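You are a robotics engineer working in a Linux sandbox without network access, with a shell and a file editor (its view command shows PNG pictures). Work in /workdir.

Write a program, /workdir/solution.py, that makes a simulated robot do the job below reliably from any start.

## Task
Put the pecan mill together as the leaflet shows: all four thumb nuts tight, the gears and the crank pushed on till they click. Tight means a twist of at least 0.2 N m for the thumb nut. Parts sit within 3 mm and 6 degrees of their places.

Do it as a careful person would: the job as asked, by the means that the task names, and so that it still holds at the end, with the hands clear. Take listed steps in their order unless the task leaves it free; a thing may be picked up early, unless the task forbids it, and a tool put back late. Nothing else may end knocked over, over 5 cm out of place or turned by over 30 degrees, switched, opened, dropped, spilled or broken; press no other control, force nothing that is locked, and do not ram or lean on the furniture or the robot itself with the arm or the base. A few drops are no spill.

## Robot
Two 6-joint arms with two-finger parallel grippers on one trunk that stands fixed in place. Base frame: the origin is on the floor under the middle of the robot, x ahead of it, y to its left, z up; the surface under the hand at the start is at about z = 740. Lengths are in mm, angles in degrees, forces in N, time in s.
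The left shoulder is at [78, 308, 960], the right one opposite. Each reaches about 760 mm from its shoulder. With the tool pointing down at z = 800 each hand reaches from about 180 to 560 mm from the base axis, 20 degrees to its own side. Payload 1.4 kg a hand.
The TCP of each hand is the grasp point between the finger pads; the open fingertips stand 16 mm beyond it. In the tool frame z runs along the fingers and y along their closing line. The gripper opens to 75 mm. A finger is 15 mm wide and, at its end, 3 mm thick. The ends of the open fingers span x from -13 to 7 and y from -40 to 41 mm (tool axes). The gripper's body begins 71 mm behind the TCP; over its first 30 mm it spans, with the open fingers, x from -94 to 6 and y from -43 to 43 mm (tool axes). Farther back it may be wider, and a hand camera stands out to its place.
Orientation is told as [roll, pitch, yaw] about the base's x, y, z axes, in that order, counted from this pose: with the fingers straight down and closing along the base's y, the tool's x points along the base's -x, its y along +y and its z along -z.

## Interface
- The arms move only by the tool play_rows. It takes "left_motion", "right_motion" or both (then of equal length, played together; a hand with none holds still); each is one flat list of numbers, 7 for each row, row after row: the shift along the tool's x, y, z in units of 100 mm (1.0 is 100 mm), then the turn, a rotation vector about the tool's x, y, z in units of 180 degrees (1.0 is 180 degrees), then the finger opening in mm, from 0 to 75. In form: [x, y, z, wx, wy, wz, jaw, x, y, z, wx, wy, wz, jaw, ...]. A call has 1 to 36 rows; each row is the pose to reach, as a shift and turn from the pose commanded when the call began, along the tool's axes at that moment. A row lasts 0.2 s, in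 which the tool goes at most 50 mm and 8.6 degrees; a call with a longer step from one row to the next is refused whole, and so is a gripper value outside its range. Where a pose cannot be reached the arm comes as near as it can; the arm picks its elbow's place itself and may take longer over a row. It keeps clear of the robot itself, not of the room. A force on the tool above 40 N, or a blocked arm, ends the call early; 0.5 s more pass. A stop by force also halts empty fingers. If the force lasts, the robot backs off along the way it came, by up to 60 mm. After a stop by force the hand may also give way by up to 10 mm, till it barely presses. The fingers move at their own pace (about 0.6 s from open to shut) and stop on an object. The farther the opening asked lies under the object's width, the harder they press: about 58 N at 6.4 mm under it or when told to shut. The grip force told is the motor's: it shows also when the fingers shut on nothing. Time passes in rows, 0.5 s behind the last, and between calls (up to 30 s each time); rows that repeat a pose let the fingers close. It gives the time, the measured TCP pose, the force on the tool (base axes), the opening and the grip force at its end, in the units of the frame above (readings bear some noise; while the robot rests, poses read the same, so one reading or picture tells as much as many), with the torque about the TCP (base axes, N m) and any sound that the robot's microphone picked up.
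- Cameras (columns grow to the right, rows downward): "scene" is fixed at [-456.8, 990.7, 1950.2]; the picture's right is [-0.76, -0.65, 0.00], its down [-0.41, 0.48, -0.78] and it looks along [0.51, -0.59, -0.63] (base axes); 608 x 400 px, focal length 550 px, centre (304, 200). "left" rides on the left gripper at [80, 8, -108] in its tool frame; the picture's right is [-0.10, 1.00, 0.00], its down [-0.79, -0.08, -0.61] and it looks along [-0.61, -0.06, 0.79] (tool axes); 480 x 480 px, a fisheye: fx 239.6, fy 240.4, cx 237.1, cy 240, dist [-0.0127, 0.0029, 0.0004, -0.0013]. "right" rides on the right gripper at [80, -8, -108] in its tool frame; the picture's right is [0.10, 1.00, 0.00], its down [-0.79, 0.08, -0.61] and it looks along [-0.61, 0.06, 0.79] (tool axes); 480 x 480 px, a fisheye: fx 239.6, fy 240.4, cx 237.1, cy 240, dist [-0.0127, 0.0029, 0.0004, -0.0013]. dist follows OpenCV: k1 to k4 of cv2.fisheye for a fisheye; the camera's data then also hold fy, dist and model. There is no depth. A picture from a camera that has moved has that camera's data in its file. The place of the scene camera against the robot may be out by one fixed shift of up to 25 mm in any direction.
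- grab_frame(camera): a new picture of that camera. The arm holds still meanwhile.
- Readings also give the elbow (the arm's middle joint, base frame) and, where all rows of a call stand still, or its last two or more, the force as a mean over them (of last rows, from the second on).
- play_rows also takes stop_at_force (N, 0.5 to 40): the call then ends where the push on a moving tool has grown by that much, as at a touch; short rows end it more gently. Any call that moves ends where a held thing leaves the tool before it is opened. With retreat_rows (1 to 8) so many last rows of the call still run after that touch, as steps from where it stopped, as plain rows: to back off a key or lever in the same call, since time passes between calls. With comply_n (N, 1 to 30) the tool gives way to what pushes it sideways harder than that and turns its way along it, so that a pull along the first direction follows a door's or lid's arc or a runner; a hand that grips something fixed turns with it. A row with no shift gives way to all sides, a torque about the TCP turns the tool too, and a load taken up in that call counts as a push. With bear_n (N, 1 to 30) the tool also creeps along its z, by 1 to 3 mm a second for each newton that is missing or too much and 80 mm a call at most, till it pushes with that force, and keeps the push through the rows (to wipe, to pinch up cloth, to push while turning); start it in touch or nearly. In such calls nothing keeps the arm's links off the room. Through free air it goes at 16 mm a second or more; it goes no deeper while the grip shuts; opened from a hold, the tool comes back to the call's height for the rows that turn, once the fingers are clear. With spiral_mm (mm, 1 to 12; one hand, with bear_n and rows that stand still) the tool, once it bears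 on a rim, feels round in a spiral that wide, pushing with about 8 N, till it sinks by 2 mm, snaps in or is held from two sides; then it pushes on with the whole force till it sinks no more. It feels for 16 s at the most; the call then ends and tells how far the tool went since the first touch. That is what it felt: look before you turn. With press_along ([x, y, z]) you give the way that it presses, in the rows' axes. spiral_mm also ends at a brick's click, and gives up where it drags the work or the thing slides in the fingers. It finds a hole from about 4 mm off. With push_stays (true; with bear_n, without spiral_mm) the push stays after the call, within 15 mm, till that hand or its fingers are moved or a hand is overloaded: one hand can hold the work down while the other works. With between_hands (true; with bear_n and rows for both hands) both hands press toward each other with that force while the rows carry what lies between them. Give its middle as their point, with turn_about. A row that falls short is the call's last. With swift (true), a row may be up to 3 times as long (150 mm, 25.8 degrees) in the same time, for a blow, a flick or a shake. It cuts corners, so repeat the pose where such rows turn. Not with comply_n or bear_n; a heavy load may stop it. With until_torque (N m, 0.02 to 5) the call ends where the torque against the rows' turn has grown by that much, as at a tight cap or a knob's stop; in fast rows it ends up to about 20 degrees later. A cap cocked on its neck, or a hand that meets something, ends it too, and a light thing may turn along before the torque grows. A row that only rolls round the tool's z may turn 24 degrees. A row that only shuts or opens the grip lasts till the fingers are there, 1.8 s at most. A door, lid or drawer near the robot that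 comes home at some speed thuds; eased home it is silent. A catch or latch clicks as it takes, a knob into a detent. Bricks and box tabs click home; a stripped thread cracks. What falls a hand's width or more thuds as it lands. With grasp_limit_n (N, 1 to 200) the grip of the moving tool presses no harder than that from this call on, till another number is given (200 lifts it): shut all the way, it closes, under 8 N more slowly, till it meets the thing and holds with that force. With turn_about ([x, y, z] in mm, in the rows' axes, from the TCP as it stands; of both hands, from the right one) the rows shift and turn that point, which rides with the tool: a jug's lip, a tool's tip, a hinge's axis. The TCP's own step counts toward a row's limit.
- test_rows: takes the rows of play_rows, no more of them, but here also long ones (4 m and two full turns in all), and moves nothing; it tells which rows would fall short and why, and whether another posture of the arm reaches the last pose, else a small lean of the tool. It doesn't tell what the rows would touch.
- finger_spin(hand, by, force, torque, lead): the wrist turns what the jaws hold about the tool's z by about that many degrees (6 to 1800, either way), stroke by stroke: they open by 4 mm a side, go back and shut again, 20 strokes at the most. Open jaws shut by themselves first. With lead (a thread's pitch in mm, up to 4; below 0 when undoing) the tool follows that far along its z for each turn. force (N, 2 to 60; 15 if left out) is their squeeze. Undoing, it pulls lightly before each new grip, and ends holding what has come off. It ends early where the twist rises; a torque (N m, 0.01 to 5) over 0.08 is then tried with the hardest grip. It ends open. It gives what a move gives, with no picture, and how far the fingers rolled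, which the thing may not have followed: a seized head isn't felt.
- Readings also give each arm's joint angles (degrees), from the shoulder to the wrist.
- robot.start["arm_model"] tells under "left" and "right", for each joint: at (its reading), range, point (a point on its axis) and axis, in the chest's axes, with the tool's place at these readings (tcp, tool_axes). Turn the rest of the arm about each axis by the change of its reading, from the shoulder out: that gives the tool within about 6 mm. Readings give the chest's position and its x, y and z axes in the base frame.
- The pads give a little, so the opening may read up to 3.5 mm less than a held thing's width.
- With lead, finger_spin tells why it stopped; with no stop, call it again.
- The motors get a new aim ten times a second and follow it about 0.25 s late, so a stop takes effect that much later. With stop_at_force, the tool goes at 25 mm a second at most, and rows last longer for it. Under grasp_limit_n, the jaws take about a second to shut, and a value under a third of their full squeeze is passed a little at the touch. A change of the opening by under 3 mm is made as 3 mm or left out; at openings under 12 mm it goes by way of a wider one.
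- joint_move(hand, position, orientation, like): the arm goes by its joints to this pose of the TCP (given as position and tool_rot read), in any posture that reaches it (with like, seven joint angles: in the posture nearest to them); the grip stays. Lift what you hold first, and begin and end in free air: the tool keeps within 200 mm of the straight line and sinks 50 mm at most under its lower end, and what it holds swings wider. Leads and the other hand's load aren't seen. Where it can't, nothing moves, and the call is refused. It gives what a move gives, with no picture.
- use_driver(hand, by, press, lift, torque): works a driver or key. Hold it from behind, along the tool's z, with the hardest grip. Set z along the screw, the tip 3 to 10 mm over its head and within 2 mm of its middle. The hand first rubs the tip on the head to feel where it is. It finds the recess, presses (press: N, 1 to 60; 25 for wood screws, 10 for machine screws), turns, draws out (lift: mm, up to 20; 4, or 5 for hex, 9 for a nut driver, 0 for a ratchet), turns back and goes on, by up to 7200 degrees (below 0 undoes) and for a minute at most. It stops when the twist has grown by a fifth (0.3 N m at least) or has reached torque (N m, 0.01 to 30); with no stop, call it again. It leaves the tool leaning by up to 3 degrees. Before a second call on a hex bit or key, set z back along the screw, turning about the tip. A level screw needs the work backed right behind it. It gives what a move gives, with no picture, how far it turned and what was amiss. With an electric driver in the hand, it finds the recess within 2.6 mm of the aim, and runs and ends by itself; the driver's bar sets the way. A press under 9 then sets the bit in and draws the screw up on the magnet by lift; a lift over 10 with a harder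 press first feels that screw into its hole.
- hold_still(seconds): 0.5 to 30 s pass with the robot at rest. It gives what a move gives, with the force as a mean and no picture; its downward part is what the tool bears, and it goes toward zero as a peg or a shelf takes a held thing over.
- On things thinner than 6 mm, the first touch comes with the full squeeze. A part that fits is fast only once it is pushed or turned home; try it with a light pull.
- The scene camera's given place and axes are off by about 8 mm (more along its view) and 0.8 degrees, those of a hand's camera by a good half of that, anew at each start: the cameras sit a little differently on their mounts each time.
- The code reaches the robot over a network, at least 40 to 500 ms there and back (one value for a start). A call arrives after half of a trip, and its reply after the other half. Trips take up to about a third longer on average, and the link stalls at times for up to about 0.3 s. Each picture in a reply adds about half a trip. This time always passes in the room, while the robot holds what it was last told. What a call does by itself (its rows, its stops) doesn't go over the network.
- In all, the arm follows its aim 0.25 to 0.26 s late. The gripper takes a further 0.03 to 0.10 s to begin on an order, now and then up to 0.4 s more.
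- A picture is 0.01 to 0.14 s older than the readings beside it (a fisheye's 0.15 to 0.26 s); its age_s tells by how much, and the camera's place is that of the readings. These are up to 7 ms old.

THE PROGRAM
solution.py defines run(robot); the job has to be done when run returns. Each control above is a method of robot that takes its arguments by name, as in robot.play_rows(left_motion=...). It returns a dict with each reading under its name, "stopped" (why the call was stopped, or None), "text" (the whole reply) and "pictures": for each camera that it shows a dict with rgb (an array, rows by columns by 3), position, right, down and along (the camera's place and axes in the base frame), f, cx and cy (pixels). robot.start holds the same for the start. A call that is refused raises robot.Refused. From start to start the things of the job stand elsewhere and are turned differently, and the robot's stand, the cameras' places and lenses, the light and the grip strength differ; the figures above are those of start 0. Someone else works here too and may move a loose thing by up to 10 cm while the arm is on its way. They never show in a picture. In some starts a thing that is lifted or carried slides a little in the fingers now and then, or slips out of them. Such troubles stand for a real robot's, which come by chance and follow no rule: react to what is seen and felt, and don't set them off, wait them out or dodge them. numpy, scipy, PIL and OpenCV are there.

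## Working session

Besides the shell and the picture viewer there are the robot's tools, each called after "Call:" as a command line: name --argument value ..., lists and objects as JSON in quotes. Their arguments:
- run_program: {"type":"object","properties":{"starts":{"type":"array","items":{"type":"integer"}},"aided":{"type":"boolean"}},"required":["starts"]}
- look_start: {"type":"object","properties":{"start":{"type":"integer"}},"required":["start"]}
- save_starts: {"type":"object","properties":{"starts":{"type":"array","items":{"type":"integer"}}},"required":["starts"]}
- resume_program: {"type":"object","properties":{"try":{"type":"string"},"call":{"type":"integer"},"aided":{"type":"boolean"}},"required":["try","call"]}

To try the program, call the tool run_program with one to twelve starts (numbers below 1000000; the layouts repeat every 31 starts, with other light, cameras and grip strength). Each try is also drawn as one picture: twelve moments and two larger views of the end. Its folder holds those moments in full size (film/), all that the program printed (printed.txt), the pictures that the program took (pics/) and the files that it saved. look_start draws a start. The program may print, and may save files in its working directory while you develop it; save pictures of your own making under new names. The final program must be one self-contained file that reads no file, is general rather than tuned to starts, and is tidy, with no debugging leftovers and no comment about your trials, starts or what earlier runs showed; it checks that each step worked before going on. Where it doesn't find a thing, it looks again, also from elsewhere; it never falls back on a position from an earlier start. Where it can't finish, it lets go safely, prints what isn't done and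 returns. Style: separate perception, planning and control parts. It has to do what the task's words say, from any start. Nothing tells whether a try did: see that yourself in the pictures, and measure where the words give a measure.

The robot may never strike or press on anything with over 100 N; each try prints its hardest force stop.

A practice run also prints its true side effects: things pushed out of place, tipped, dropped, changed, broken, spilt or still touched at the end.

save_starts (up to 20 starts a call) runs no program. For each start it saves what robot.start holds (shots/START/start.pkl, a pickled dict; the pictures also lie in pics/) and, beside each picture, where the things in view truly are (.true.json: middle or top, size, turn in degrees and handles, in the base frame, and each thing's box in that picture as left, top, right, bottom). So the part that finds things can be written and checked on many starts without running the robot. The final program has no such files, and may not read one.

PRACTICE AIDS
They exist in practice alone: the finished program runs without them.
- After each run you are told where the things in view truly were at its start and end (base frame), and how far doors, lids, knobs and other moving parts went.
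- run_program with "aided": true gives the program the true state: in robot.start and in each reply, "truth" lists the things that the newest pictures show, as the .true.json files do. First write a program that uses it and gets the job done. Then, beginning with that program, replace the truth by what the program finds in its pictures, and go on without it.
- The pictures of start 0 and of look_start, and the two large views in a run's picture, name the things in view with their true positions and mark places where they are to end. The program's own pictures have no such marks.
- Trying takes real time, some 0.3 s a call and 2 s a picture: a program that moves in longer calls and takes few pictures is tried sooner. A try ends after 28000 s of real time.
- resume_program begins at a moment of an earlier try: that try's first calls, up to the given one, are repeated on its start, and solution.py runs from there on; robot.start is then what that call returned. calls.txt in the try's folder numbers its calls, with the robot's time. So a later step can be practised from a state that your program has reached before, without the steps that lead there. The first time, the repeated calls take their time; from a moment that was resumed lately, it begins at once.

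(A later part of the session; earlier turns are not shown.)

```bash
cd /workdir; ls; ls -d tries/041* 2>/dev/null || ls -d */041* ; wc -l src/*; cat dev/tl.sh
```

```text
__pycache__
data
dev
loc.py
mk.sh
mont.py
pics
runs
shots
solution.py
src
src_038
src_040
src_041
start0
tab.py
tab2.py
v
runs/041_start131
runs/041_start132
runs/041_start133
runs/041_start134
runs/041_start135
runs/041_start136
runs/041_start137
runs/041_start138
runs/041_start139
runs/041_start140
runs/041_start141
runs/041_start142
    13 src/00_head.py
    88 src/10_geometry.py
   117 src/20_shapes.py
   107 src/25_parts.py
   230 src/30_vision.py
   194 src/40_arms.py
    71 src/42_bench.py
   206 src/43_finder.py
   100 src/44_sights.py
   184 src/45_kit.py
   101 src/48_bench.py
   145 src/50_planning.py
   328 src/52_transfer.py
   136 src/54_millplan.py
   223 src/60_control.py
   180 src/62_shop.py
   269 src/64_handling.py
   427 src/66_fitting.py
    84 src/70_job.py
  3203 total
#!/bin/bash
# tl.sh run from to  : log lines between times, without the dull ones
awk -v a=$2 -v b=$3 '$1>=a && $1<=b' /workdir/runs/$1/log.txt | grep -v -E "^\s*[0-9]+\s+(${4:-stroke|in|drag|out}) " | cut -c1-${5:-170}
```

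```bash
cd /workdir; cat src/60_control.py src/62_shop.py
```

```text
# ---------------------------------------------------------------- control: one arm

STIFFNESS = np.array([80.0, 80.0, 80.0, 10.0, 10.0, 10.0])  # N m a radian
FRICTION = np.array([0.22, 0.7, 0.42, 0.45, 0.45, 0.45])  # degrees by which each joint trails its aim


class Trouble(Exception):
    """A step has not worked out."""


class Stopped(Trouble):
    """The robot has ended a move early."""


class NoWay(Trouble):
    """A hand cannot get to a pose."""


class OutOfReach(Trouble):
    """The hands cannot work at a seat as the mill stands."""


class MillAstray(Trouble):
    """The mill does not show where it should."""


class PartAstray(Trouble):
    def __init__(self, part):
        super().__init__(f"the {part.kind.name} is not where it was")
        self.part = part


class Link:
    """The robot, with its newest readings and the sounds that it has heard."""

    def __init__(self, robot):
        self.robot, self.reply, self.heard = robot, robot.start, ""

    def play(self, **arguments):
        self.reply = self.robot.play_rows(**arguments)
        self.heard += "".join(line for line in self.reply["text"].splitlines() if "heard" in line)
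        count_call(self.reply)  #D
        return self.reply["stopped"] or ("out of reach" in self.reply["text"] and "out of reach")

    @property
    def clicked(self):
        return "snap" in self.heard or "click" in self.heard

    def settle(self, hand):
        """Makes the pose that a hand is told to keep the one that it has."""
        with suppress(self.robot.Refused):
            self.reply = self.robot.joint_move(hand=hand, position=list(self.reply[f"{hand}_position"]),
                                               orientation=list(self.reply[f"{hand}_tool_rot"]))

    def picture(self, camera):
        count_call(None)  #D
        return self.robot.grab_frame(camera=camera)["pictures"][camera]


class Hand:
    """One arm and its gripper. Poses are true ones; `aim` is what the soft joints were last told."""

    def __init__(self, link, name):
        self.link, self.name, self.side, self.jaw, self.hold = link, name, SIDES[name], OPEN, None
        self.aim, self.goal, self.trim, self.bumps = self.joints, self.joints, np.zeros(6), []
        self.arm = Arm(self.side, inv(self.read_pose) @ camera_pose(link.reply["pictures"][name]))

    def read(self, what):
        return np.array(self.link.reply[f"{self.name}_{what}"], float)

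    @property
    def read_pose(self):
        rotation = Rotation.from_euler("xyz", self.read("tool_rot"), degrees=True).as_matrix()
        return pose(self.read("position"), rotation * (-1, 1, -1))

    @property
    def joints(self):
        told = np.delete(self.read("joint angles"), 2)
        return told + np.clip(np.nan_to_num(solve(self.side, self.read_pose) - told), -0.05, 0.05)

    @property
    def tool(self):
        return self.arm.tool(self.joints)

    @property
    def width(self):
        return float(self.read("grip_width"))

    def twist(self, axis):
        """The torque that the hand bears about the z axis of a pose."""
        lever = (self.tool - axis)[:3, 3] / 1000
        return (self.read("wrist_torque") + np.cross(lever, self.read("force"))) @ axis[:3, 2]

    def rows(self, aims, jaws):
        here = inv(chain(self.side, self.aim)[1])
        steps = pose_step(here @ chain(self.side, np.array(aims))[1])
        return np.c_[steps / (100, 100, 100, 180, 180, 180), jaws].ravel().tolist()

    def fine_steps(self, aims, last, millimetres=48.0, degrees=8.4):
        """For each aim the steps through joint space, each short enough for a row, that lead to it."""
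        steps = []
        for aim in aims:
            for count in range(1, 200):
                way = last + np.linspace(0, 1, count + 1)[:, None] * (aim - last)
                tools = chain(self.side, way)[1]
                far, wide = gap(tools[:-1], tools[1:])
                if far.max() < millimetres and wide.max() < degrees:
                    break
            steps.append(way[1:])
            last = aim
        return steps

    def play(self, aims, jaw=None):
        """Runs through joint aims, with one opening for all or for each."""
        steps = self.fine_steps(np.clip(aims, LIMITS[:, 0], LIMITS[:, 1]), self.aim)
        jaws = np.broadcast_to(np.clip(self.jaw if jaw is None else jaw, 0, OPEN), len(steps))
        aims, jaws = np.vstack(steps), np.repeat(jaws, [len(s) for s in steps])
        for k in range(0, len(aims), 36):
            rows = slice(k, k + 36)
            stop = self.link.play(**{f"{self.name}_motion": self.rows(aims[rows], jaws[rows])})
            self.aim, self.jaw = aims[rows][-1], float(jaws[rows][-1])
            if stop:
                log("  STOP", self.name, "at", self.joints, "rows", aims[rows][0], aims[rows][-1], [l for l in self.link.reply["text"].splitlines() if "reach" in l or "stop" in l][:2])  #D
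                if not self.link.reply["stopped"]:
                    self.link.settle(self.name)
                self.aim = self.goal = self.joints
                raise Stopped(f"the {self.name} arm stopped: {stop}")

    def straining(self, joints, force, torque=(0, 0, 0)):
        """The aim at which the arm bears its load at a joint position, and exerts a force and a torque."""
        if np.isnan(joints).any():
            raise Trouble(f"the {self.name} arm is too short")
        weight, centre = self.hold.load if self.hold else (0.0, np.zeros(3))
        lever = chain(self.side, joints)[1][:3, :3] @ centre / 1000
        wrench = np.r_[force + weight * Z, torque + np.cross(lever, weight * Z)]
        return joints + self.trim + np.degrees(jacobian(self.side, joints).T @ wrench / STIFFNESS)

    def follow(self, way, force=(0, 0, 0), jaw=None):
        """Runs through joint positions, aiming beyond each by the joints' friction."""
        aims, at, lead = [], self.joints, np.zeros(6)
        for joints in way:
            moving = abs(joints - at) > 0.08
            at, lead = np.where(moving, joints, at), np.where(moving, np.sign(joints - at) * FRICTION, lead)
            aims.append(self.straining(joints, force) + lead)
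        self.goal = np.array(way[-1])
        self.play(aims, jaw)

    def travel(self, waypoints, jaw=None, pace=35.0):
        """Goes through joint waypoints, so many mm a row, slowing down at each."""
        self.trim, way = np.zeros(6), [self.goal]
        for steps in self.fine_steps(waypoints, self.goal, pace, pace / 5.4):
            way += list(steps[:-1])
            way += [way[-1] + (steps[-1] - way[-1]) * share for share in (0.55, 0.8, 0.93, 1.0)]
        self.follow(way[1:], jaw=jaw)

    def retrace(self, waypoints):
        """Takes note of where the arm has been stopped on a way, and goes back a little along it."""
        steps = np.vstack([joint_line(a, b) for a, b in zip(waypoints, waypoints[1:])])
        self.bumps.append(self.joints)
        self.travel([steps[max(np.linalg.norm(steps - self.joints, axis=1).argmin() - 8, 0)]], pace=14)

    def glide(self, *tools, pace=4.0, **options):
        """Moves the tool straight through poses, so many mm a row."""
        way = []
        for start, end in zip([self.arm.tool(self.goal), *tools], tools):
            far, wide = gap(start, end)
            way += [blend(start, end, s) for s in np.linspace(0, 1, int(max(far, 2 * wide) / pace) + 2)[1:]]
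        self.follow(self.arm.joints(np.array(way + way[-1:])), **options)

    def arrive(self, tool, way_in, within=0.8):
        """Comes to a pose along a short way, again and again, trimming the aim by what it misses."""
        across = np.eye(3) - 0.75 * np.outer(unit(way_in), unit(way_in))
        for _ in range(4):
            self.glide(shift(*-way_in) @ tool, tool, pace=3)
            if np.linalg.norm(across @ (self.tool - tool)[:3, 3]) < within:
                break
            self.trim = np.clip(self.trim + 0.8 * (self.goal - self.joints), -1, 1)

    def lean(self, tool, force, torque=(0, 0, 0)):
        """Builds up a push at a pose."""
        goal = self.arm.joints(tool)
        last, aim, self.goal = self.aim, self.straining(goal, force, torque), goal
        self.play([last + (aim - last) * min(1, k / 4) for k in range(1, 7)])

    def relax(self):
        """Stops pushing, where the hand is."""
        self.trim = np.zeros(6)
        with suppress(Stopped):
            self.lean(self.tool, np.zeros(3))

    def grip(self, jaw):
        self.play([self.aim] * 2, jaw)

    def withdraw(self, distance=50.0):
        """Draws back along the fingers, as far as the arm allows."""
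        tools = backed(self.arm.tool(self.goal)[None], np.linspace(0, distance, 11))[0]
        free = (leeway(self.arm.joints(tools)) > 0) & (clearance(carried(tools, hand_balls(OPEN)), [(ROBOT, np.eye(4))], floor=0) > -3)
        with suppress(Stopped):
            self.glide(tools[max(np.cumprod(free).sum() - 1, 0)], pace=6)

    def release(self, jaw):
        """Lets go of something that stands firm, and draws back."""
        self.relax()
        with suppress(Stopped):
            self.grip(jaw)
        self.withdraw()

    def look(self):
        return View(self.link.picture(self.name), self.arm, self.width)


class Hold:
    """A part in a hand: the grip as it was meant, as it was taken, and as the newest picture shows it."""

    def __init__(self, arm, part, grip, miss):
        self.arm, self.part, self.kind, self.meant = arm, part, part.kind, grip
        self.taken = grip.tool @ step_pose(miss * (1, 0, 1, 0, 1, 0))  # shutting fingers centre a part and square it
        self.grip, self.cost, self.matches, self.lost = grip._replace(tool=self.taken), 0.0, [], False
        self.doubt = 2.0 if part.kind in (WHITE, BLUE) else 1.0  # bearings show only their narrow sides

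    @property
    def load(self):
        return self.kind.weight, apply(inv(self.grip.tool), self.kind.shape.centre)
# ---------------------------------------------------------------- control: getting about and looking round

UNKNOWN = [(ROBOT, np.eye(4)), (Shape([box((-500, 1500), (-900, 900), (700, OVERHEAD - 30))]), np.eye(4))]
SLIM = 4.0  # the opening at which the fingers hide the least
GAZE, CLOSE = (250, 300, 360), (170, 220, 280)  # distances to look from


class Shop:
    """Both hands, and what they know of the bench."""

    def __init__(self, robot):
        self.link = Link(robot)
        self.hands = [Hand(self.link, name) for name in SIDES]
        self.arms = [hand.arm for hand in self.hands]
        self.calibration, self.bench, self.chance = Calibration(self.arms), None, np.random.default_rng(0)

    def hand(self, arm):
        return self.hands[self.arms.index(arm)]

    def other(self, hand):
        return self.hands[hand is self.hands[0]]

    def lacking(self):
        return self.bench.lacking(*[hand.hold for hand in self.hands if hand.hold])

    @staticmethod
    def balls(hand, jaw=0.0):
        """Balls round a hand and what it holds, in tool axes."""
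        held = [carried(inv(hand.hold.grip.tool), hand.hold.kind.balls)] if hand.hold else []
        return np.vstack([hand_balls(round(max(jaw, hand.width))), *held])

    def body(self, hand):
        return arm_body(hand.side, hand.joints, hand.tool, self.balls(hand))

    def go(self, hand, goal, jaw=None):
        """Takes a hand round all that is known to a pose or to joint angles. If it meets something, it backs off."""
        if hand.jaw == 0 and not hand.hold:
            hand.release(hand.width + 12)
        start, goal = hand.goal, hand.arm.joints(goal) if goal.ndim == 2 else goal
        obstacles = (self.bench.obstacles() if self.bench else UNKNOWN) + [self.body(self.other(hand))]
        for clutter in (self.bench.clutter if self.bench else [], []) if leeway(goal) > -1 else ():
            way, lack = route(hand.arm, start, goal, self.balls(hand, jaw or 0), obstacles + clutter, hand.bumps, self.chance)
            if lack > 15: log("  route lacks", round(lack), way is not None and len(way), bool(clutter))  #D
            if way is not None:
                try:
                    return hand.travel(way, jaw, max(35 - lack, 14))
                except Stopped as stop:
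                    if "left the tool" not in str(stop):
                        hand.retrace([start, *way])
                    raise
        raise NoWay(f"the {hand.name} hand finds no way")

    def park(self, hand):
        if abs(hand.goal - PARK).max() > 5:
            self.go(hand, PARK)

    def call(self, arm):
        """The hand of an arm, with the other one out of its way."""
        hand = self.hand(arm)
        self.park(self.other(hand))
        return hand

    def vantages(self, hand, spot, distances, screens):
        """Joint positions, well clear of all that is known, at which a hand sees a spot past some screens."""
        choices = lookouts(hand.arm, spot, distances, TABLE + 120)
        tools, obstacles = hand.arm.tool(choices), self.bench.obstacles() + self.bench.clutter
        obstacles += [self.body(other) for other in self.hands if other.hold]
        clear = np.isfinite(strain(hand.arm, tools[:, None], OPEN, obstacles, 4.0))
        clear &= clearance(carried(tools, hand_balls(OPEN)), obstacles) > 25
        for shape, place in screens:
            target = apply(inv(place), [spot])
            if shape.depth(target)[0] > 5 and shape.radius > 50:
                clear[clear] = [not shape.hides(target, eye, 4.0)[0] for eye in (inv(place) @ tools[clear] @ hand.arm.mount)[:, :3, 3]]
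        return choices[clear]

    def gaze(self, hand, spot, count, distances=GAZE):
        """Up to so many pictures of a spot, one after the other, from unlike sides."""
        if self.bench:
            choices = self.vantages(hand, spot, distances, self.bench.things() if spot[2] < TABLE + 140 else [])
        else:
            choices = lookouts(hand.arm, spot, distances)
        for joints in spread_out(choices, SURVEY, min(count, len(choices))):
            try:
                self.go(self.call(hand.arm), joints, SLIM)
            except (Stopped, NoWay):
                continue
            yield hand.look()

    def gaze_near(self, spot, count, distances=GAZE):
        """Pictures of a spot by the free hand that is nearer to it, and by the other if these are too few."""
        hands = sorted((hand for hand in self.hands if not hand.hold), key=lambda hand: -hand.side * spot[1])
        return islice((view for hand in hands for view in self.gaze(hand, spot, count, distances)), count)

    def overview(self):
        views = []
        for hand in self.hands:
            if not hand.hold:
                for joints in SURVEY:
                    self.go(self.call(hand.arm), joints, SLIM)
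                    views.append(hand.look())
        return views

    def fit_mounts(self, start):
        """Finds how the cameras sit on the hands."""
        views = []
        for hand in self.hands:
            own = [View(start["pictures"][hand.name], hand.arm, hand.width)]
            hand.travel([PARK], OPEN)
            own.append(hand.look())
            hand.arm.mount = inv(max((fit_mount(view) for view in own), key=lambda fit: fit.score).place)
            views += own
        return views

    def locate_mill(self, views):
        """Finds the frame from closer pictures of where some pictures show red, or of where it was. These are added to them."""
        for count in (4, 7):
            spot = spot_mill(views)[0] if views else self.bench.mill[:3, 3]
            target = spot + (TOP if self.bench else 90) * Z
            close = [view for hand in self.hands if not hand.hold for view in self.gaze(hand, target, count)]
            views += close
            mill = find_mill(close, spot, self.calibration) if close else None
            if mill:
                return mill
        raise Trouble("the mill's frame is not to be found")

    def survey(self):
        """Finds the frame, the parts and the free room on the bench."""
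        views = self.fit_mounts(self.link.robot.start) + self.overview()
        mill = self.locate_mill(views)
        finds, doubtful = take_stock(views, KIT, Bench(mill.place), self.calibration)
        places = settle(finds, self.calibration)
        self.bench = Bench(mill.place)
        for find, place in zip(finds, places):
            self.bench.add(find.kind, place)
        log("stock", self.bench.mill[:2, 3], round(yaw_of(self.bench.mill)), "lacking", [k.name for k in self.lacking()], [a.errors for a in self.arms])  #D
        self.chart(views)
        if self.lacking():
            self.search(doubtful, views)
            self.chart(views)

    def chart(self, views):
        self.bench.chart(bare_share(views, self.bench.things() + [(CHEST, np.eye(4))]) > 0.5)

    def search(self, spots, views=None):
        """Looks for the lacking parts: at some spots, and then wherever the pictures show the least."""
        views, around = ([], spots[0] if spots else None) if views is None else (views, None)
        for attempt in range(4):
            if attempt == 2 and around is not None or not (spots or views):
                views, around = views + self.overview(), None
            if attempt or around is None:
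                spots = spots[:2] + list(least_seen(views, self.bench, 2, around))
            for spot in spots:
                views += self.gaze_near(np.r_[spot[:2], TABLE + 10], 3)
            finds, spots = take_stock(views, self.lacking(), self.bench, self.calibration, around)
            for find in finds:
                self.bench.add(find.kind, self.inspect(find) if find.kind.tumbles and find.kind in self.bench.handled else find.place)
            log("search", attempt, len(views), [(f.kind.name, f.place[:3, 3].round(), round(f.score, 2)) for f in finds], "doubtful", np.round(spots))  #D
            if not self.lacking():
                return

    def inspect(self, find):
        """The place of a found part by pictures from close by, which tell better how it lies."""
        spot = apply(find.place, find.kind.shape.centre)
        views = list(self.gaze_near(spot, 5, CLOSE))
        finds = take_stock(views, {find.kind: 1}, self.bench, self.calibration, spot, 70)[0] if len(views) > 2 else []
        log("  inspect", len(views), [(f.place[:3, 3], f.place[:3, 2] * 10, round(f.score, 2)) for f in [find, *finds]], true_all(self, find.kind))  #D
        for view in views[:3]: note(view, "inspect", ((finds or [find])[0].kind.shape, inv(view.camera) @ (finds or [find])[0].place, [view.hand]))  #D
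        return (finds or [find])[0].place

    def look_at_mill(self, hand, view, sideways=3.0, yaw=1.0):
        """The mill's place as a hand sees it from where it is, which is what counts for that hand's next moves."""
        held = [(hand.hold.kind.shape, hand.tool @ inv(hand.hold.grip.tool))] if hand.hold else []
        mill, match = sight_mill(view, self.bench, self.calibration, held, sideways, yaw)
        log("  mill", hand.name, round(match, 2), pose_step(inv(self.bench.mill) @ mill))  #D
        if match < 0.4:
            raise MillAstray("the mill is not where it was")
        far, wide = gap(upright(mill), self.bench.mill)
        if far > 6 or wide > 2.5:
            self.bench.mill = upright(mill)
        return mill
```

```bash
cd /workdir; cat src/64_handling.py src/70_job.py
```

```text
# ---------------------------------------------------------------- control: picking up, laying down, handing over

EMPTY = 0.6  # fingers that shut farther hold nothing
SURE = 0.78  # the match at which a part counts as seen where it is expected


def has_hold(hand, width):
    return max(EMPTY, width - 5.5) < hand.width < width + 3.5


def check_hold(hand, view):
    """Measures how a part sits in the fingers. True if it has slid in them; trouble if there is no telling how."""
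    hold = hand.hold
    if hand.width < EMPTY:
        raise Trouble(f"the {hold.kind.name} is no longer in the {hand.name} hand")
    tool, match, slid = sight_held(view, hold.kind, hold.taken, hold.doubt, [0.75, *hold.matches][-1])
    log("  held", round(match, 2), "SLID" * slid, pose_step(inv(hold.taken) @ tool), "w", hand.width)  #D
    if slid or match < 0.5: note(view, f"held {match:.2f}", (hold.kind.shape, inv(tool @ hand.arm.mount), [view.hand]))  #D
    hold.matches.append(match)
    unlike = match < max(0.24, 0.55 * max(hold.matches)) * 0.75 ** hold.part.put_back
    hold.lost = unlike or slid and hold.kind.small and hold.part.put_back < 3 or not has_hold(hand, hold.grip.width)
    if hold.lost:
        raise Trouble(f"the {hold.kind.name} sits askew in the {hand.name} hand")
    hold.grip = hold.grip._replace(tool=tool)
    if slid:
        hold.taken, hold.doubt = tool, 2.0
    return slid


def close_in(shop, pick, doubt, sure, screens=()):
    """Brings the open fingers up to a part, looking twice on the way. Gives the pose at which they are to shut."""
    hand, part, planned = shop.hand(pick.arm), pick.part, pick.part.place
    relative = inv(planned) @ pick.place @ pick.grip.tool
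    approach, things = -55 * (planned @ relative)[:3, 2], shop.bench.things(part) + list(screens)
    shop.go(hand, shift(*approach) @ planned @ relative, pick.jaw)
    for last in (False, True):
        view = hand.look()
        seen, match = sight_part(view, part.kind, part.place, things, doubt + shop.calibration.doubt(view, part.place))
        log("  see", part.kind.name, round(match, 2), pose_step(inv(part.place) @ seen))  #D
        if match < (0.8 * sure if last else sure):
            raise PartAstray(part)
        part.place = grounded(part.kind, seen)
        if part in shop.bench.loose and gap(planned, seen)[0] > 12:
            raise Trouble(f"the {part.kind.name} lies a little elsewhere")
        if not last:
            hand.glide(shift(*0.27 * approach) @ seen @ relative, pace=8)
    return seen @ relative


def feel_down(hand, pick, tool):
    """Lowers the open fingers round a small part till they touch it or the bench, and gives the pose at which they are to shut.

    A picture tells in which direction the part lies, and the touch how far off.
    """
    place, jaw = tool @ inv(pick.grip.tool), pick.grip.width + 10
    room, ray = headroom(pick.part.kind, place, tool, jaw), unit((place - hand.tool @ hand.arm.mount)[:3, 3])
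    if room is None:
        return tool
    hand.arrive(shift(z=8 - room) @ tool, -4 * Z, 1.5)
    hand.glide(shift(z=-5 - room) @ tool, pace=1.5, force=-1.2 * Z, jaw=jaw)
    higher = (hand.tool - tool)[2, 3] + room + 0.5
    log("  touch", room, round(higher, 1), (hand.tool - tool)[:2, 3], ray)  #D
    tool = shift(*higher * ray[:2] * ray[2] / (ray[2] ** 2 + 0.12), higher) @ tool
    hand.glide(shift(z=7) @ hand.tool, pace=3)
    hand.arrive(tool, -5 * Z, 1.2)
    return tool


def seize(hand, pick, tool):
    """Shuts the fingers on a part if they have come round it. Gives by how much they miss their pose."""
    if gap(hand.tool, tool)[0] > 2.5:
        hand.glide(tool, pace=3)
    if gap(hand.tool, tool)[0] > 2.5 and not pick.part.kind.small:
        hand.arrive(tool, 8 * tool[:3, 2], 1.5)
    if np.all(abs(pose_step(inv(tool) @ hand.tool)[:3]) < (5, 7, 9)):
        there = hand.tool
        hand.grip(0)
        if hand.width > pick.grip.width + 3.5:  # the fingertips have met something wider beyond the spot
            log("  too wide", hand.width)  #D
            hand.grip(pick.jaw)
            hand.glide(there @ shift(z=-4), pace=2)
            there, tool = hand.tool, tool @ shift(z=-2)
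            hand.grip(0)
        log("  shut", pose_step(inv(tool) @ there), "w", hand.width)  #D
        if has_hold(hand, pick.grip.width):
            return pose_step(inv(tool) @ there)
    log("  missed", pose_step(inv(tool) @ hand.tool))  #D
    hand.grip(pick.jaw)
    hand.withdraw(55)
    raise Trouble(f"the fingers have missed the {pick.part.kind.name}")


def take(shop, pick):
    """Picks a part up from the bench."""
    log("take", pick.part.kind.name, pick.part.place[:3, 3].round(), pick.arm.side, "cost", round(pick.cost, 1), "jaw", pick.jaw, "z", (pick.place @ pick.grip.tool)[:3, 2])  #D
    hand, part = shop.call(pick.arm), pick.part
    part.tried.append(pick.place @ pick.grip.tool)
    tool = close_in(shop, pick, part.doubt, SURE)
    if part.kind.small:
        tool = feel_down(hand, pick, tool)
    hand.hold = Hold(hand.arm, part, pick.grip, seize(hand, pick, tool))
    shop.bench.loose.remove(part)
    shop.bench.handled.add(part.kind)
    hand.glide(shift(z=40) @ hand.arm.tool(hand.goal), pace=6)
    check_hold(hand, hand.look())
    part.tried.pop()
    return hand


def let_go(hand, slack=SEAT_SLACK + 2):
    """Opens the fingers where they are, without a jerk."""
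    width, hand.hold = max(hand.hold.grip.width, hand.width), None
    hand.relax()
    hand.grip(min(OPEN, width + slack))


def lay_down(shop, hand, place):
    log("lay", hand.hold.kind.name, place[:3, 3].round())  #D
    hold = hand.hold
    shop.go(hand, shift(z=40) @ place @ hold.grip.tool)
    if check_hold(hand, hand.look()):
        raise Trouble(f"the {hold.kind.name} has slid in the fingers")
    hand.glide(shift(z=4) @ place @ hold.grip.tool)
    hand.glide(shift(z=-1) @ place @ hold.grip.tool, pace=1.5, force=-1.2 * Z)
    log("  down", pose_step(inv(place) @ hand.tool @ inv(hold.grip.tool)))  #D
    let_go(hand, PICK_SLACK)
    hold.part.place = place
    shop.bench.loose.append(hold.part)
    hand.withdraw(55)


def hand_over(shop, giver, put):
    log("hand over", giver.hold.kind.name, "to grip", put.taker.grip.width)  #D
    shop.go(giver, put.place @ giver.hold.grip.tool)
    if check_hold(giver, giver.look()):
        raise Trouble(f"the {giver.hold.kind.name} has slid in the fingers")
    taker, offered = shop.other(giver), Part(giver.hold.kind, giver.tool @ inv(giver.hold.grip.tool))
    pick = put.taker._replace(part=offered, place=offered.place @ inv(put.place) @ put.taker.place)
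    tool = close_in(shop, pick, spread(3, 3, 3, 2, 2, 2), 0.55, [(hand_shape(round(giver.width)), giver.tool)])
    taker.hold = Hold(taker.arm, giver.hold.part, pick.grip, seize(taker, pick, tool))
    taker.hold.doubt = 2.0
    taker.relax()
    let_go(giver, 8)
    giver.withdraw()
    shop.park(giver)
    check_hold(taker, taker.look())


def holder(shop):
    return next((hand for hand in shop.hands if hand.hold), None)


def set_aside(shop, hand, mill, kept_free):
    """Lays a held part down where it is out of the way."""
    put = plan_aside(shop.arms, shop.bench, [hand.hold], mill, kept_free, -1.0)
    if not put.hold:
        raise Trouble(f"there is no room for the {hand.hold.kind.name}")
    lay_down(shop, hand, put.place)


def put_back(shop, hand):
    """Lays a part down by touch, however it sits in the fingers: where it was if that can be. Then it is looked for."""
    hold, bench = hand.hold, shop.bench
    log("put back", hold.kind.name)  #D
    hold.grip, hold.lost = hold.meant, True
    homes = hold.part.place @ hold.kind.turns
    strains = bench_strains(hand.arm, [hold.grip], homes, bench.obstacles(), least=-3.0)[0]
    home = homes[strains.argmin()]
    if strains.min() == np.inf or not has_hold(hand, hold.grip.width):
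        put = plan_aside(shop.arms, bench, [hold], bench.mill, footprint((LANE, bench.mill)), -3.0)
        if not put.hold and strains.min() == np.inf:
            raise Trouble(f"there is no room for the {hold.kind.name}")
        home = put.place if put.hold else home
    shop.go(hand, shift(z=45) @ home @ hold.grip.tool)
    for height in range(36, -10, -9):
        hand.glide(tool := shift(z=height) @ home @ hold.grip.tool, pace=3)
        if (hand.tool - tool)[2, 3] > 8:
            break
    let_go(hand, PICK_SLACK + 6)
    hand.withdraw(55)
    shop.search([home[:3, 3]])
    for part in bench.loose:
        if part.kind is hold.kind:
            part.put_back = hold.part.put_back + 1


def move_aside(shop, part, mill, kept_free):
    """Moves a loose part out of the way, if a hand can. The mill is to stand at a place."""
    for clutter in (shop.bench.clutter, []):
        holds = any_picks(shop.arms, part, shop.bench.obstacles(part) + clutter)
        put = plan_aside(shop.arms, shop.bench, holds, mill, kept_free) if holds else NO_PUT
        if put.hold:
            set_aside(shop, take(shop, put.hold), mill, kept_free)
            return True
    return False


def regrasp(shop, hand, seat):
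    bench = shop.bench
    bench.spurned.append((hand.arm, hand.hold.meant))
    onward = onward_costs(shop.arms, seat, bench)
    for clutter in (bench.clutter, []):
        put = plan_regrasp(shop.arms, bench, [hand.hold], onward, bench.obstacles() + clutter, -1.0)
        if put.hold:
            return hand_over(shop, hand, put) if put.taker else lay_down(shop, hand, put.place)
    raise Trouble(f"the {seat.kind.name} cannot be taken anew")


def rake_in(shop, part):
    """Draws a part that no hand can take over the bench, with shut fingers on its top. False if that cannot be either."""
    rake = plan_rake(shop.arms, shop.bench, part)
    if rake:
        log("rake", part.kind.name, part.place[:3, 3].round(), rake.arm.side, round(rake.cost, 1), rake.step, "z", rake.tool[:3, 2])  #D
        hand, grip = shop.call(rake.arm), Grip(inv(part.place) @ shift(z=RAKE_HOVER) @ rake.tool, 0, 0)
        above = close_in(shop, Pick(0, rake.arm, grip, part, part.place, 0), part.doubt, SURE)
        hand.arrive(above, -6 * Z, 2)
        tool = shift(z=-RAKE_HOVER) @ above
        hand.glide(tool, pace=2)
        hand.lean(tool, -2.2 * Z)
        hand.glide(shift(*rake.step) @ tool, pace=2, force=-2.2 * Z + unit(rake.step))
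        log("  raked", (hand.tool - tool)[:3, 3])  #D
        hand.glide(shift(*rake.step + 30 * Z) @ tool)
        hand.withdraw(30)
        shop.bench.loose.remove(part)
        shop.search([part.place[:3, 3] + 0.7 * rake.step])
    return bool(rake)


def make_way(shop, seat):
    """Does something about a part that no hand can bring to its seat."""
    bench = shop.bench
    parts = [part for part in bench.loose if part.kind is seat.kind]
    if seat_costs(shop.arms, seat, bench.mill, bench.obstacles(*bench.loose))[:, seat.kind.handy | (seat.kind is CRANK)].min() == np.inf:
        raise OutOfReach(f"no hand reaches the {seat.kind.name}'s place")
    blocker = find_blocker(shop.arms, bench, seat)
    near = [(Shape([barrel(110, (0, 1))]), upright(part.place)) for part in parts]
    kept_free = np.any([footprint(thing) for thing in near + [(LANE, bench.mill)]], axis=0)
    part = parts[shop.chance.integers(len(parts))]
    if blocker and move_aside(shop, blocker, bench.mill, kept_free):
        return
    if any_picks(shop.arms, part, bench.obstacles(part)):
        raise OutOfReach(f"no hand can bring the {seat.kind.name} to its place")
    if not rake_in(shop, part):
        raise PartAstray(part)


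def fetch(shop, seat):
    """Gets a part into a hand with a grip that can seat it. Gives the hand, and the part's place in the mill's axes."""
    bench, regrasps = shop.bench, 0
    for _ in range(12):
        hand = holder(shop)
        if hand and hand.hold.kind is not seat.kind:
            set_aside(shop, hand, bench.mill, footprint((LANE, bench.mill)))
        elif hand:
            stop = best_stop(hand.hold, seat, bench)
            if stop is not None:
                return hand, stop
            if (regrasps := regrasps + 1) > 3:
                break
            regrasp(shop, hand, seat)
        elif not any(part.kind is seat.kind for part in bench.loose):
            shop.search([])
            if not any(part.kind is seat.kind for part in bench.loose):
                raise Trouble(f"the {seat.kind.name} is not to be found")
        elif pick := plan_fetch(shop.arms, bench, seat):
            take(shop, pick)
        else:
            make_way(shop, seat)
    raise OutOfReach(f"no good grip on the {seat.kind.name} is to be had")
# ---------------------------------------------------------------- the job

def recover(shop, trouble, count):
    """Brings the hands and what is known of the bench in order again after a step has gone wrong so many times."""
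    spots, bench = [], shop.bench
    if isinstance(trouble, PartAstray):
        bench.loose = [part for part in bench.loose if part is not trouble.part]
        spots.append(trouble.part.place[:3, 3])
    for hand in shop.hands:
        if hand.hold and hand.width < EMPTY:
            spots.append(hand.tool[:3, 3])
            hand.hold = None
        if not hand.hold and abs(hand.goal - PARK).max() > 5:
            if hand.jaw == 0:
                hand.grip(hand.width + 12)
            hand.withdraw(30)
    if isinstance(trouble, MillAstray):
        ways = shop.locate_mill([]).place @ SPINS[::12]  # seated parts hide what tells its front from its back
        bench.mill = ways[gap(bench.mill, ways)[1].argmin()]
    hand = holder(shop)
    if hand and (hand.hold.lost or not has_hold(hand, hand.hold.grip.width) or count % 3 == 0):
        put_back(shop, hand)
    elif spots and shop.lacking():
        shop.search(spots)
    if isinstance(trouble, OutOfReach):
        bench.shunned.append(bench.mill)
        stand_mill(shop)


def attempt(shop, step, *arguments):
    """Does a step, and tries again when it goes wrong."""
    trouble = None
    for hand in shop.hands:
        hand.bumps.clear()
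    for count in range(10):
        try:
            if trouble and shop.bench:
                recover(shop, trouble, count)
            return step(shop, *arguments)
        except Trouble as new:
            trouble = new
            print(f"Trying again: {trouble}.")
            log("TROUBLE", trouble, trace=True)  #D
    raise trouble


def steps():
    """The job's steps in the leaflet's order, each with what it is called."""
    yield "finding the parts", Shop.survey
    yield "standing the frame within reach", stand_mill
    for seat in LEAFLET:
        yield f"putting the {seat.kind.name} in", put_in, BOX_START if seat is BOX_SEAT else seat
        if seat is BOX_SEAT:
            yield "sliding the catch box home", slide_box_home
        if seat in NUT_SEATS:
            yield "tightening the thumb nut", screw_down, seat


def clear_away(shop):
    """Lays down what is still held, and takes the hands out of the way."""
    if holder(shop):
        put_back(shop, holder(shop))
    for hand in shop.hands:
        shop.park(hand)


def run(robot):
    shop, left = Shop(robot), list(steps())
    shop, left = dev_begin(robot, shop, left)  #D
    try:
        while left:
            dev_step(shop, left)  #D
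            if dev_attempt(shop, left): continue  #D
            attempt(shop, *left[0][1:])
            left.pop(0)
    except Trouble as trouble:
        print(f"Giving up: {trouble}. Not done: {'; '.join(step[0] for step in left)}.")
    try:
        attempt(shop, clear_away)
    except Trouble as trouble:
        print(f"The hands are not clear: {trouble}.")
    if not left:
        print("The mill is put together.")
    dev_end(shop)  #D
```

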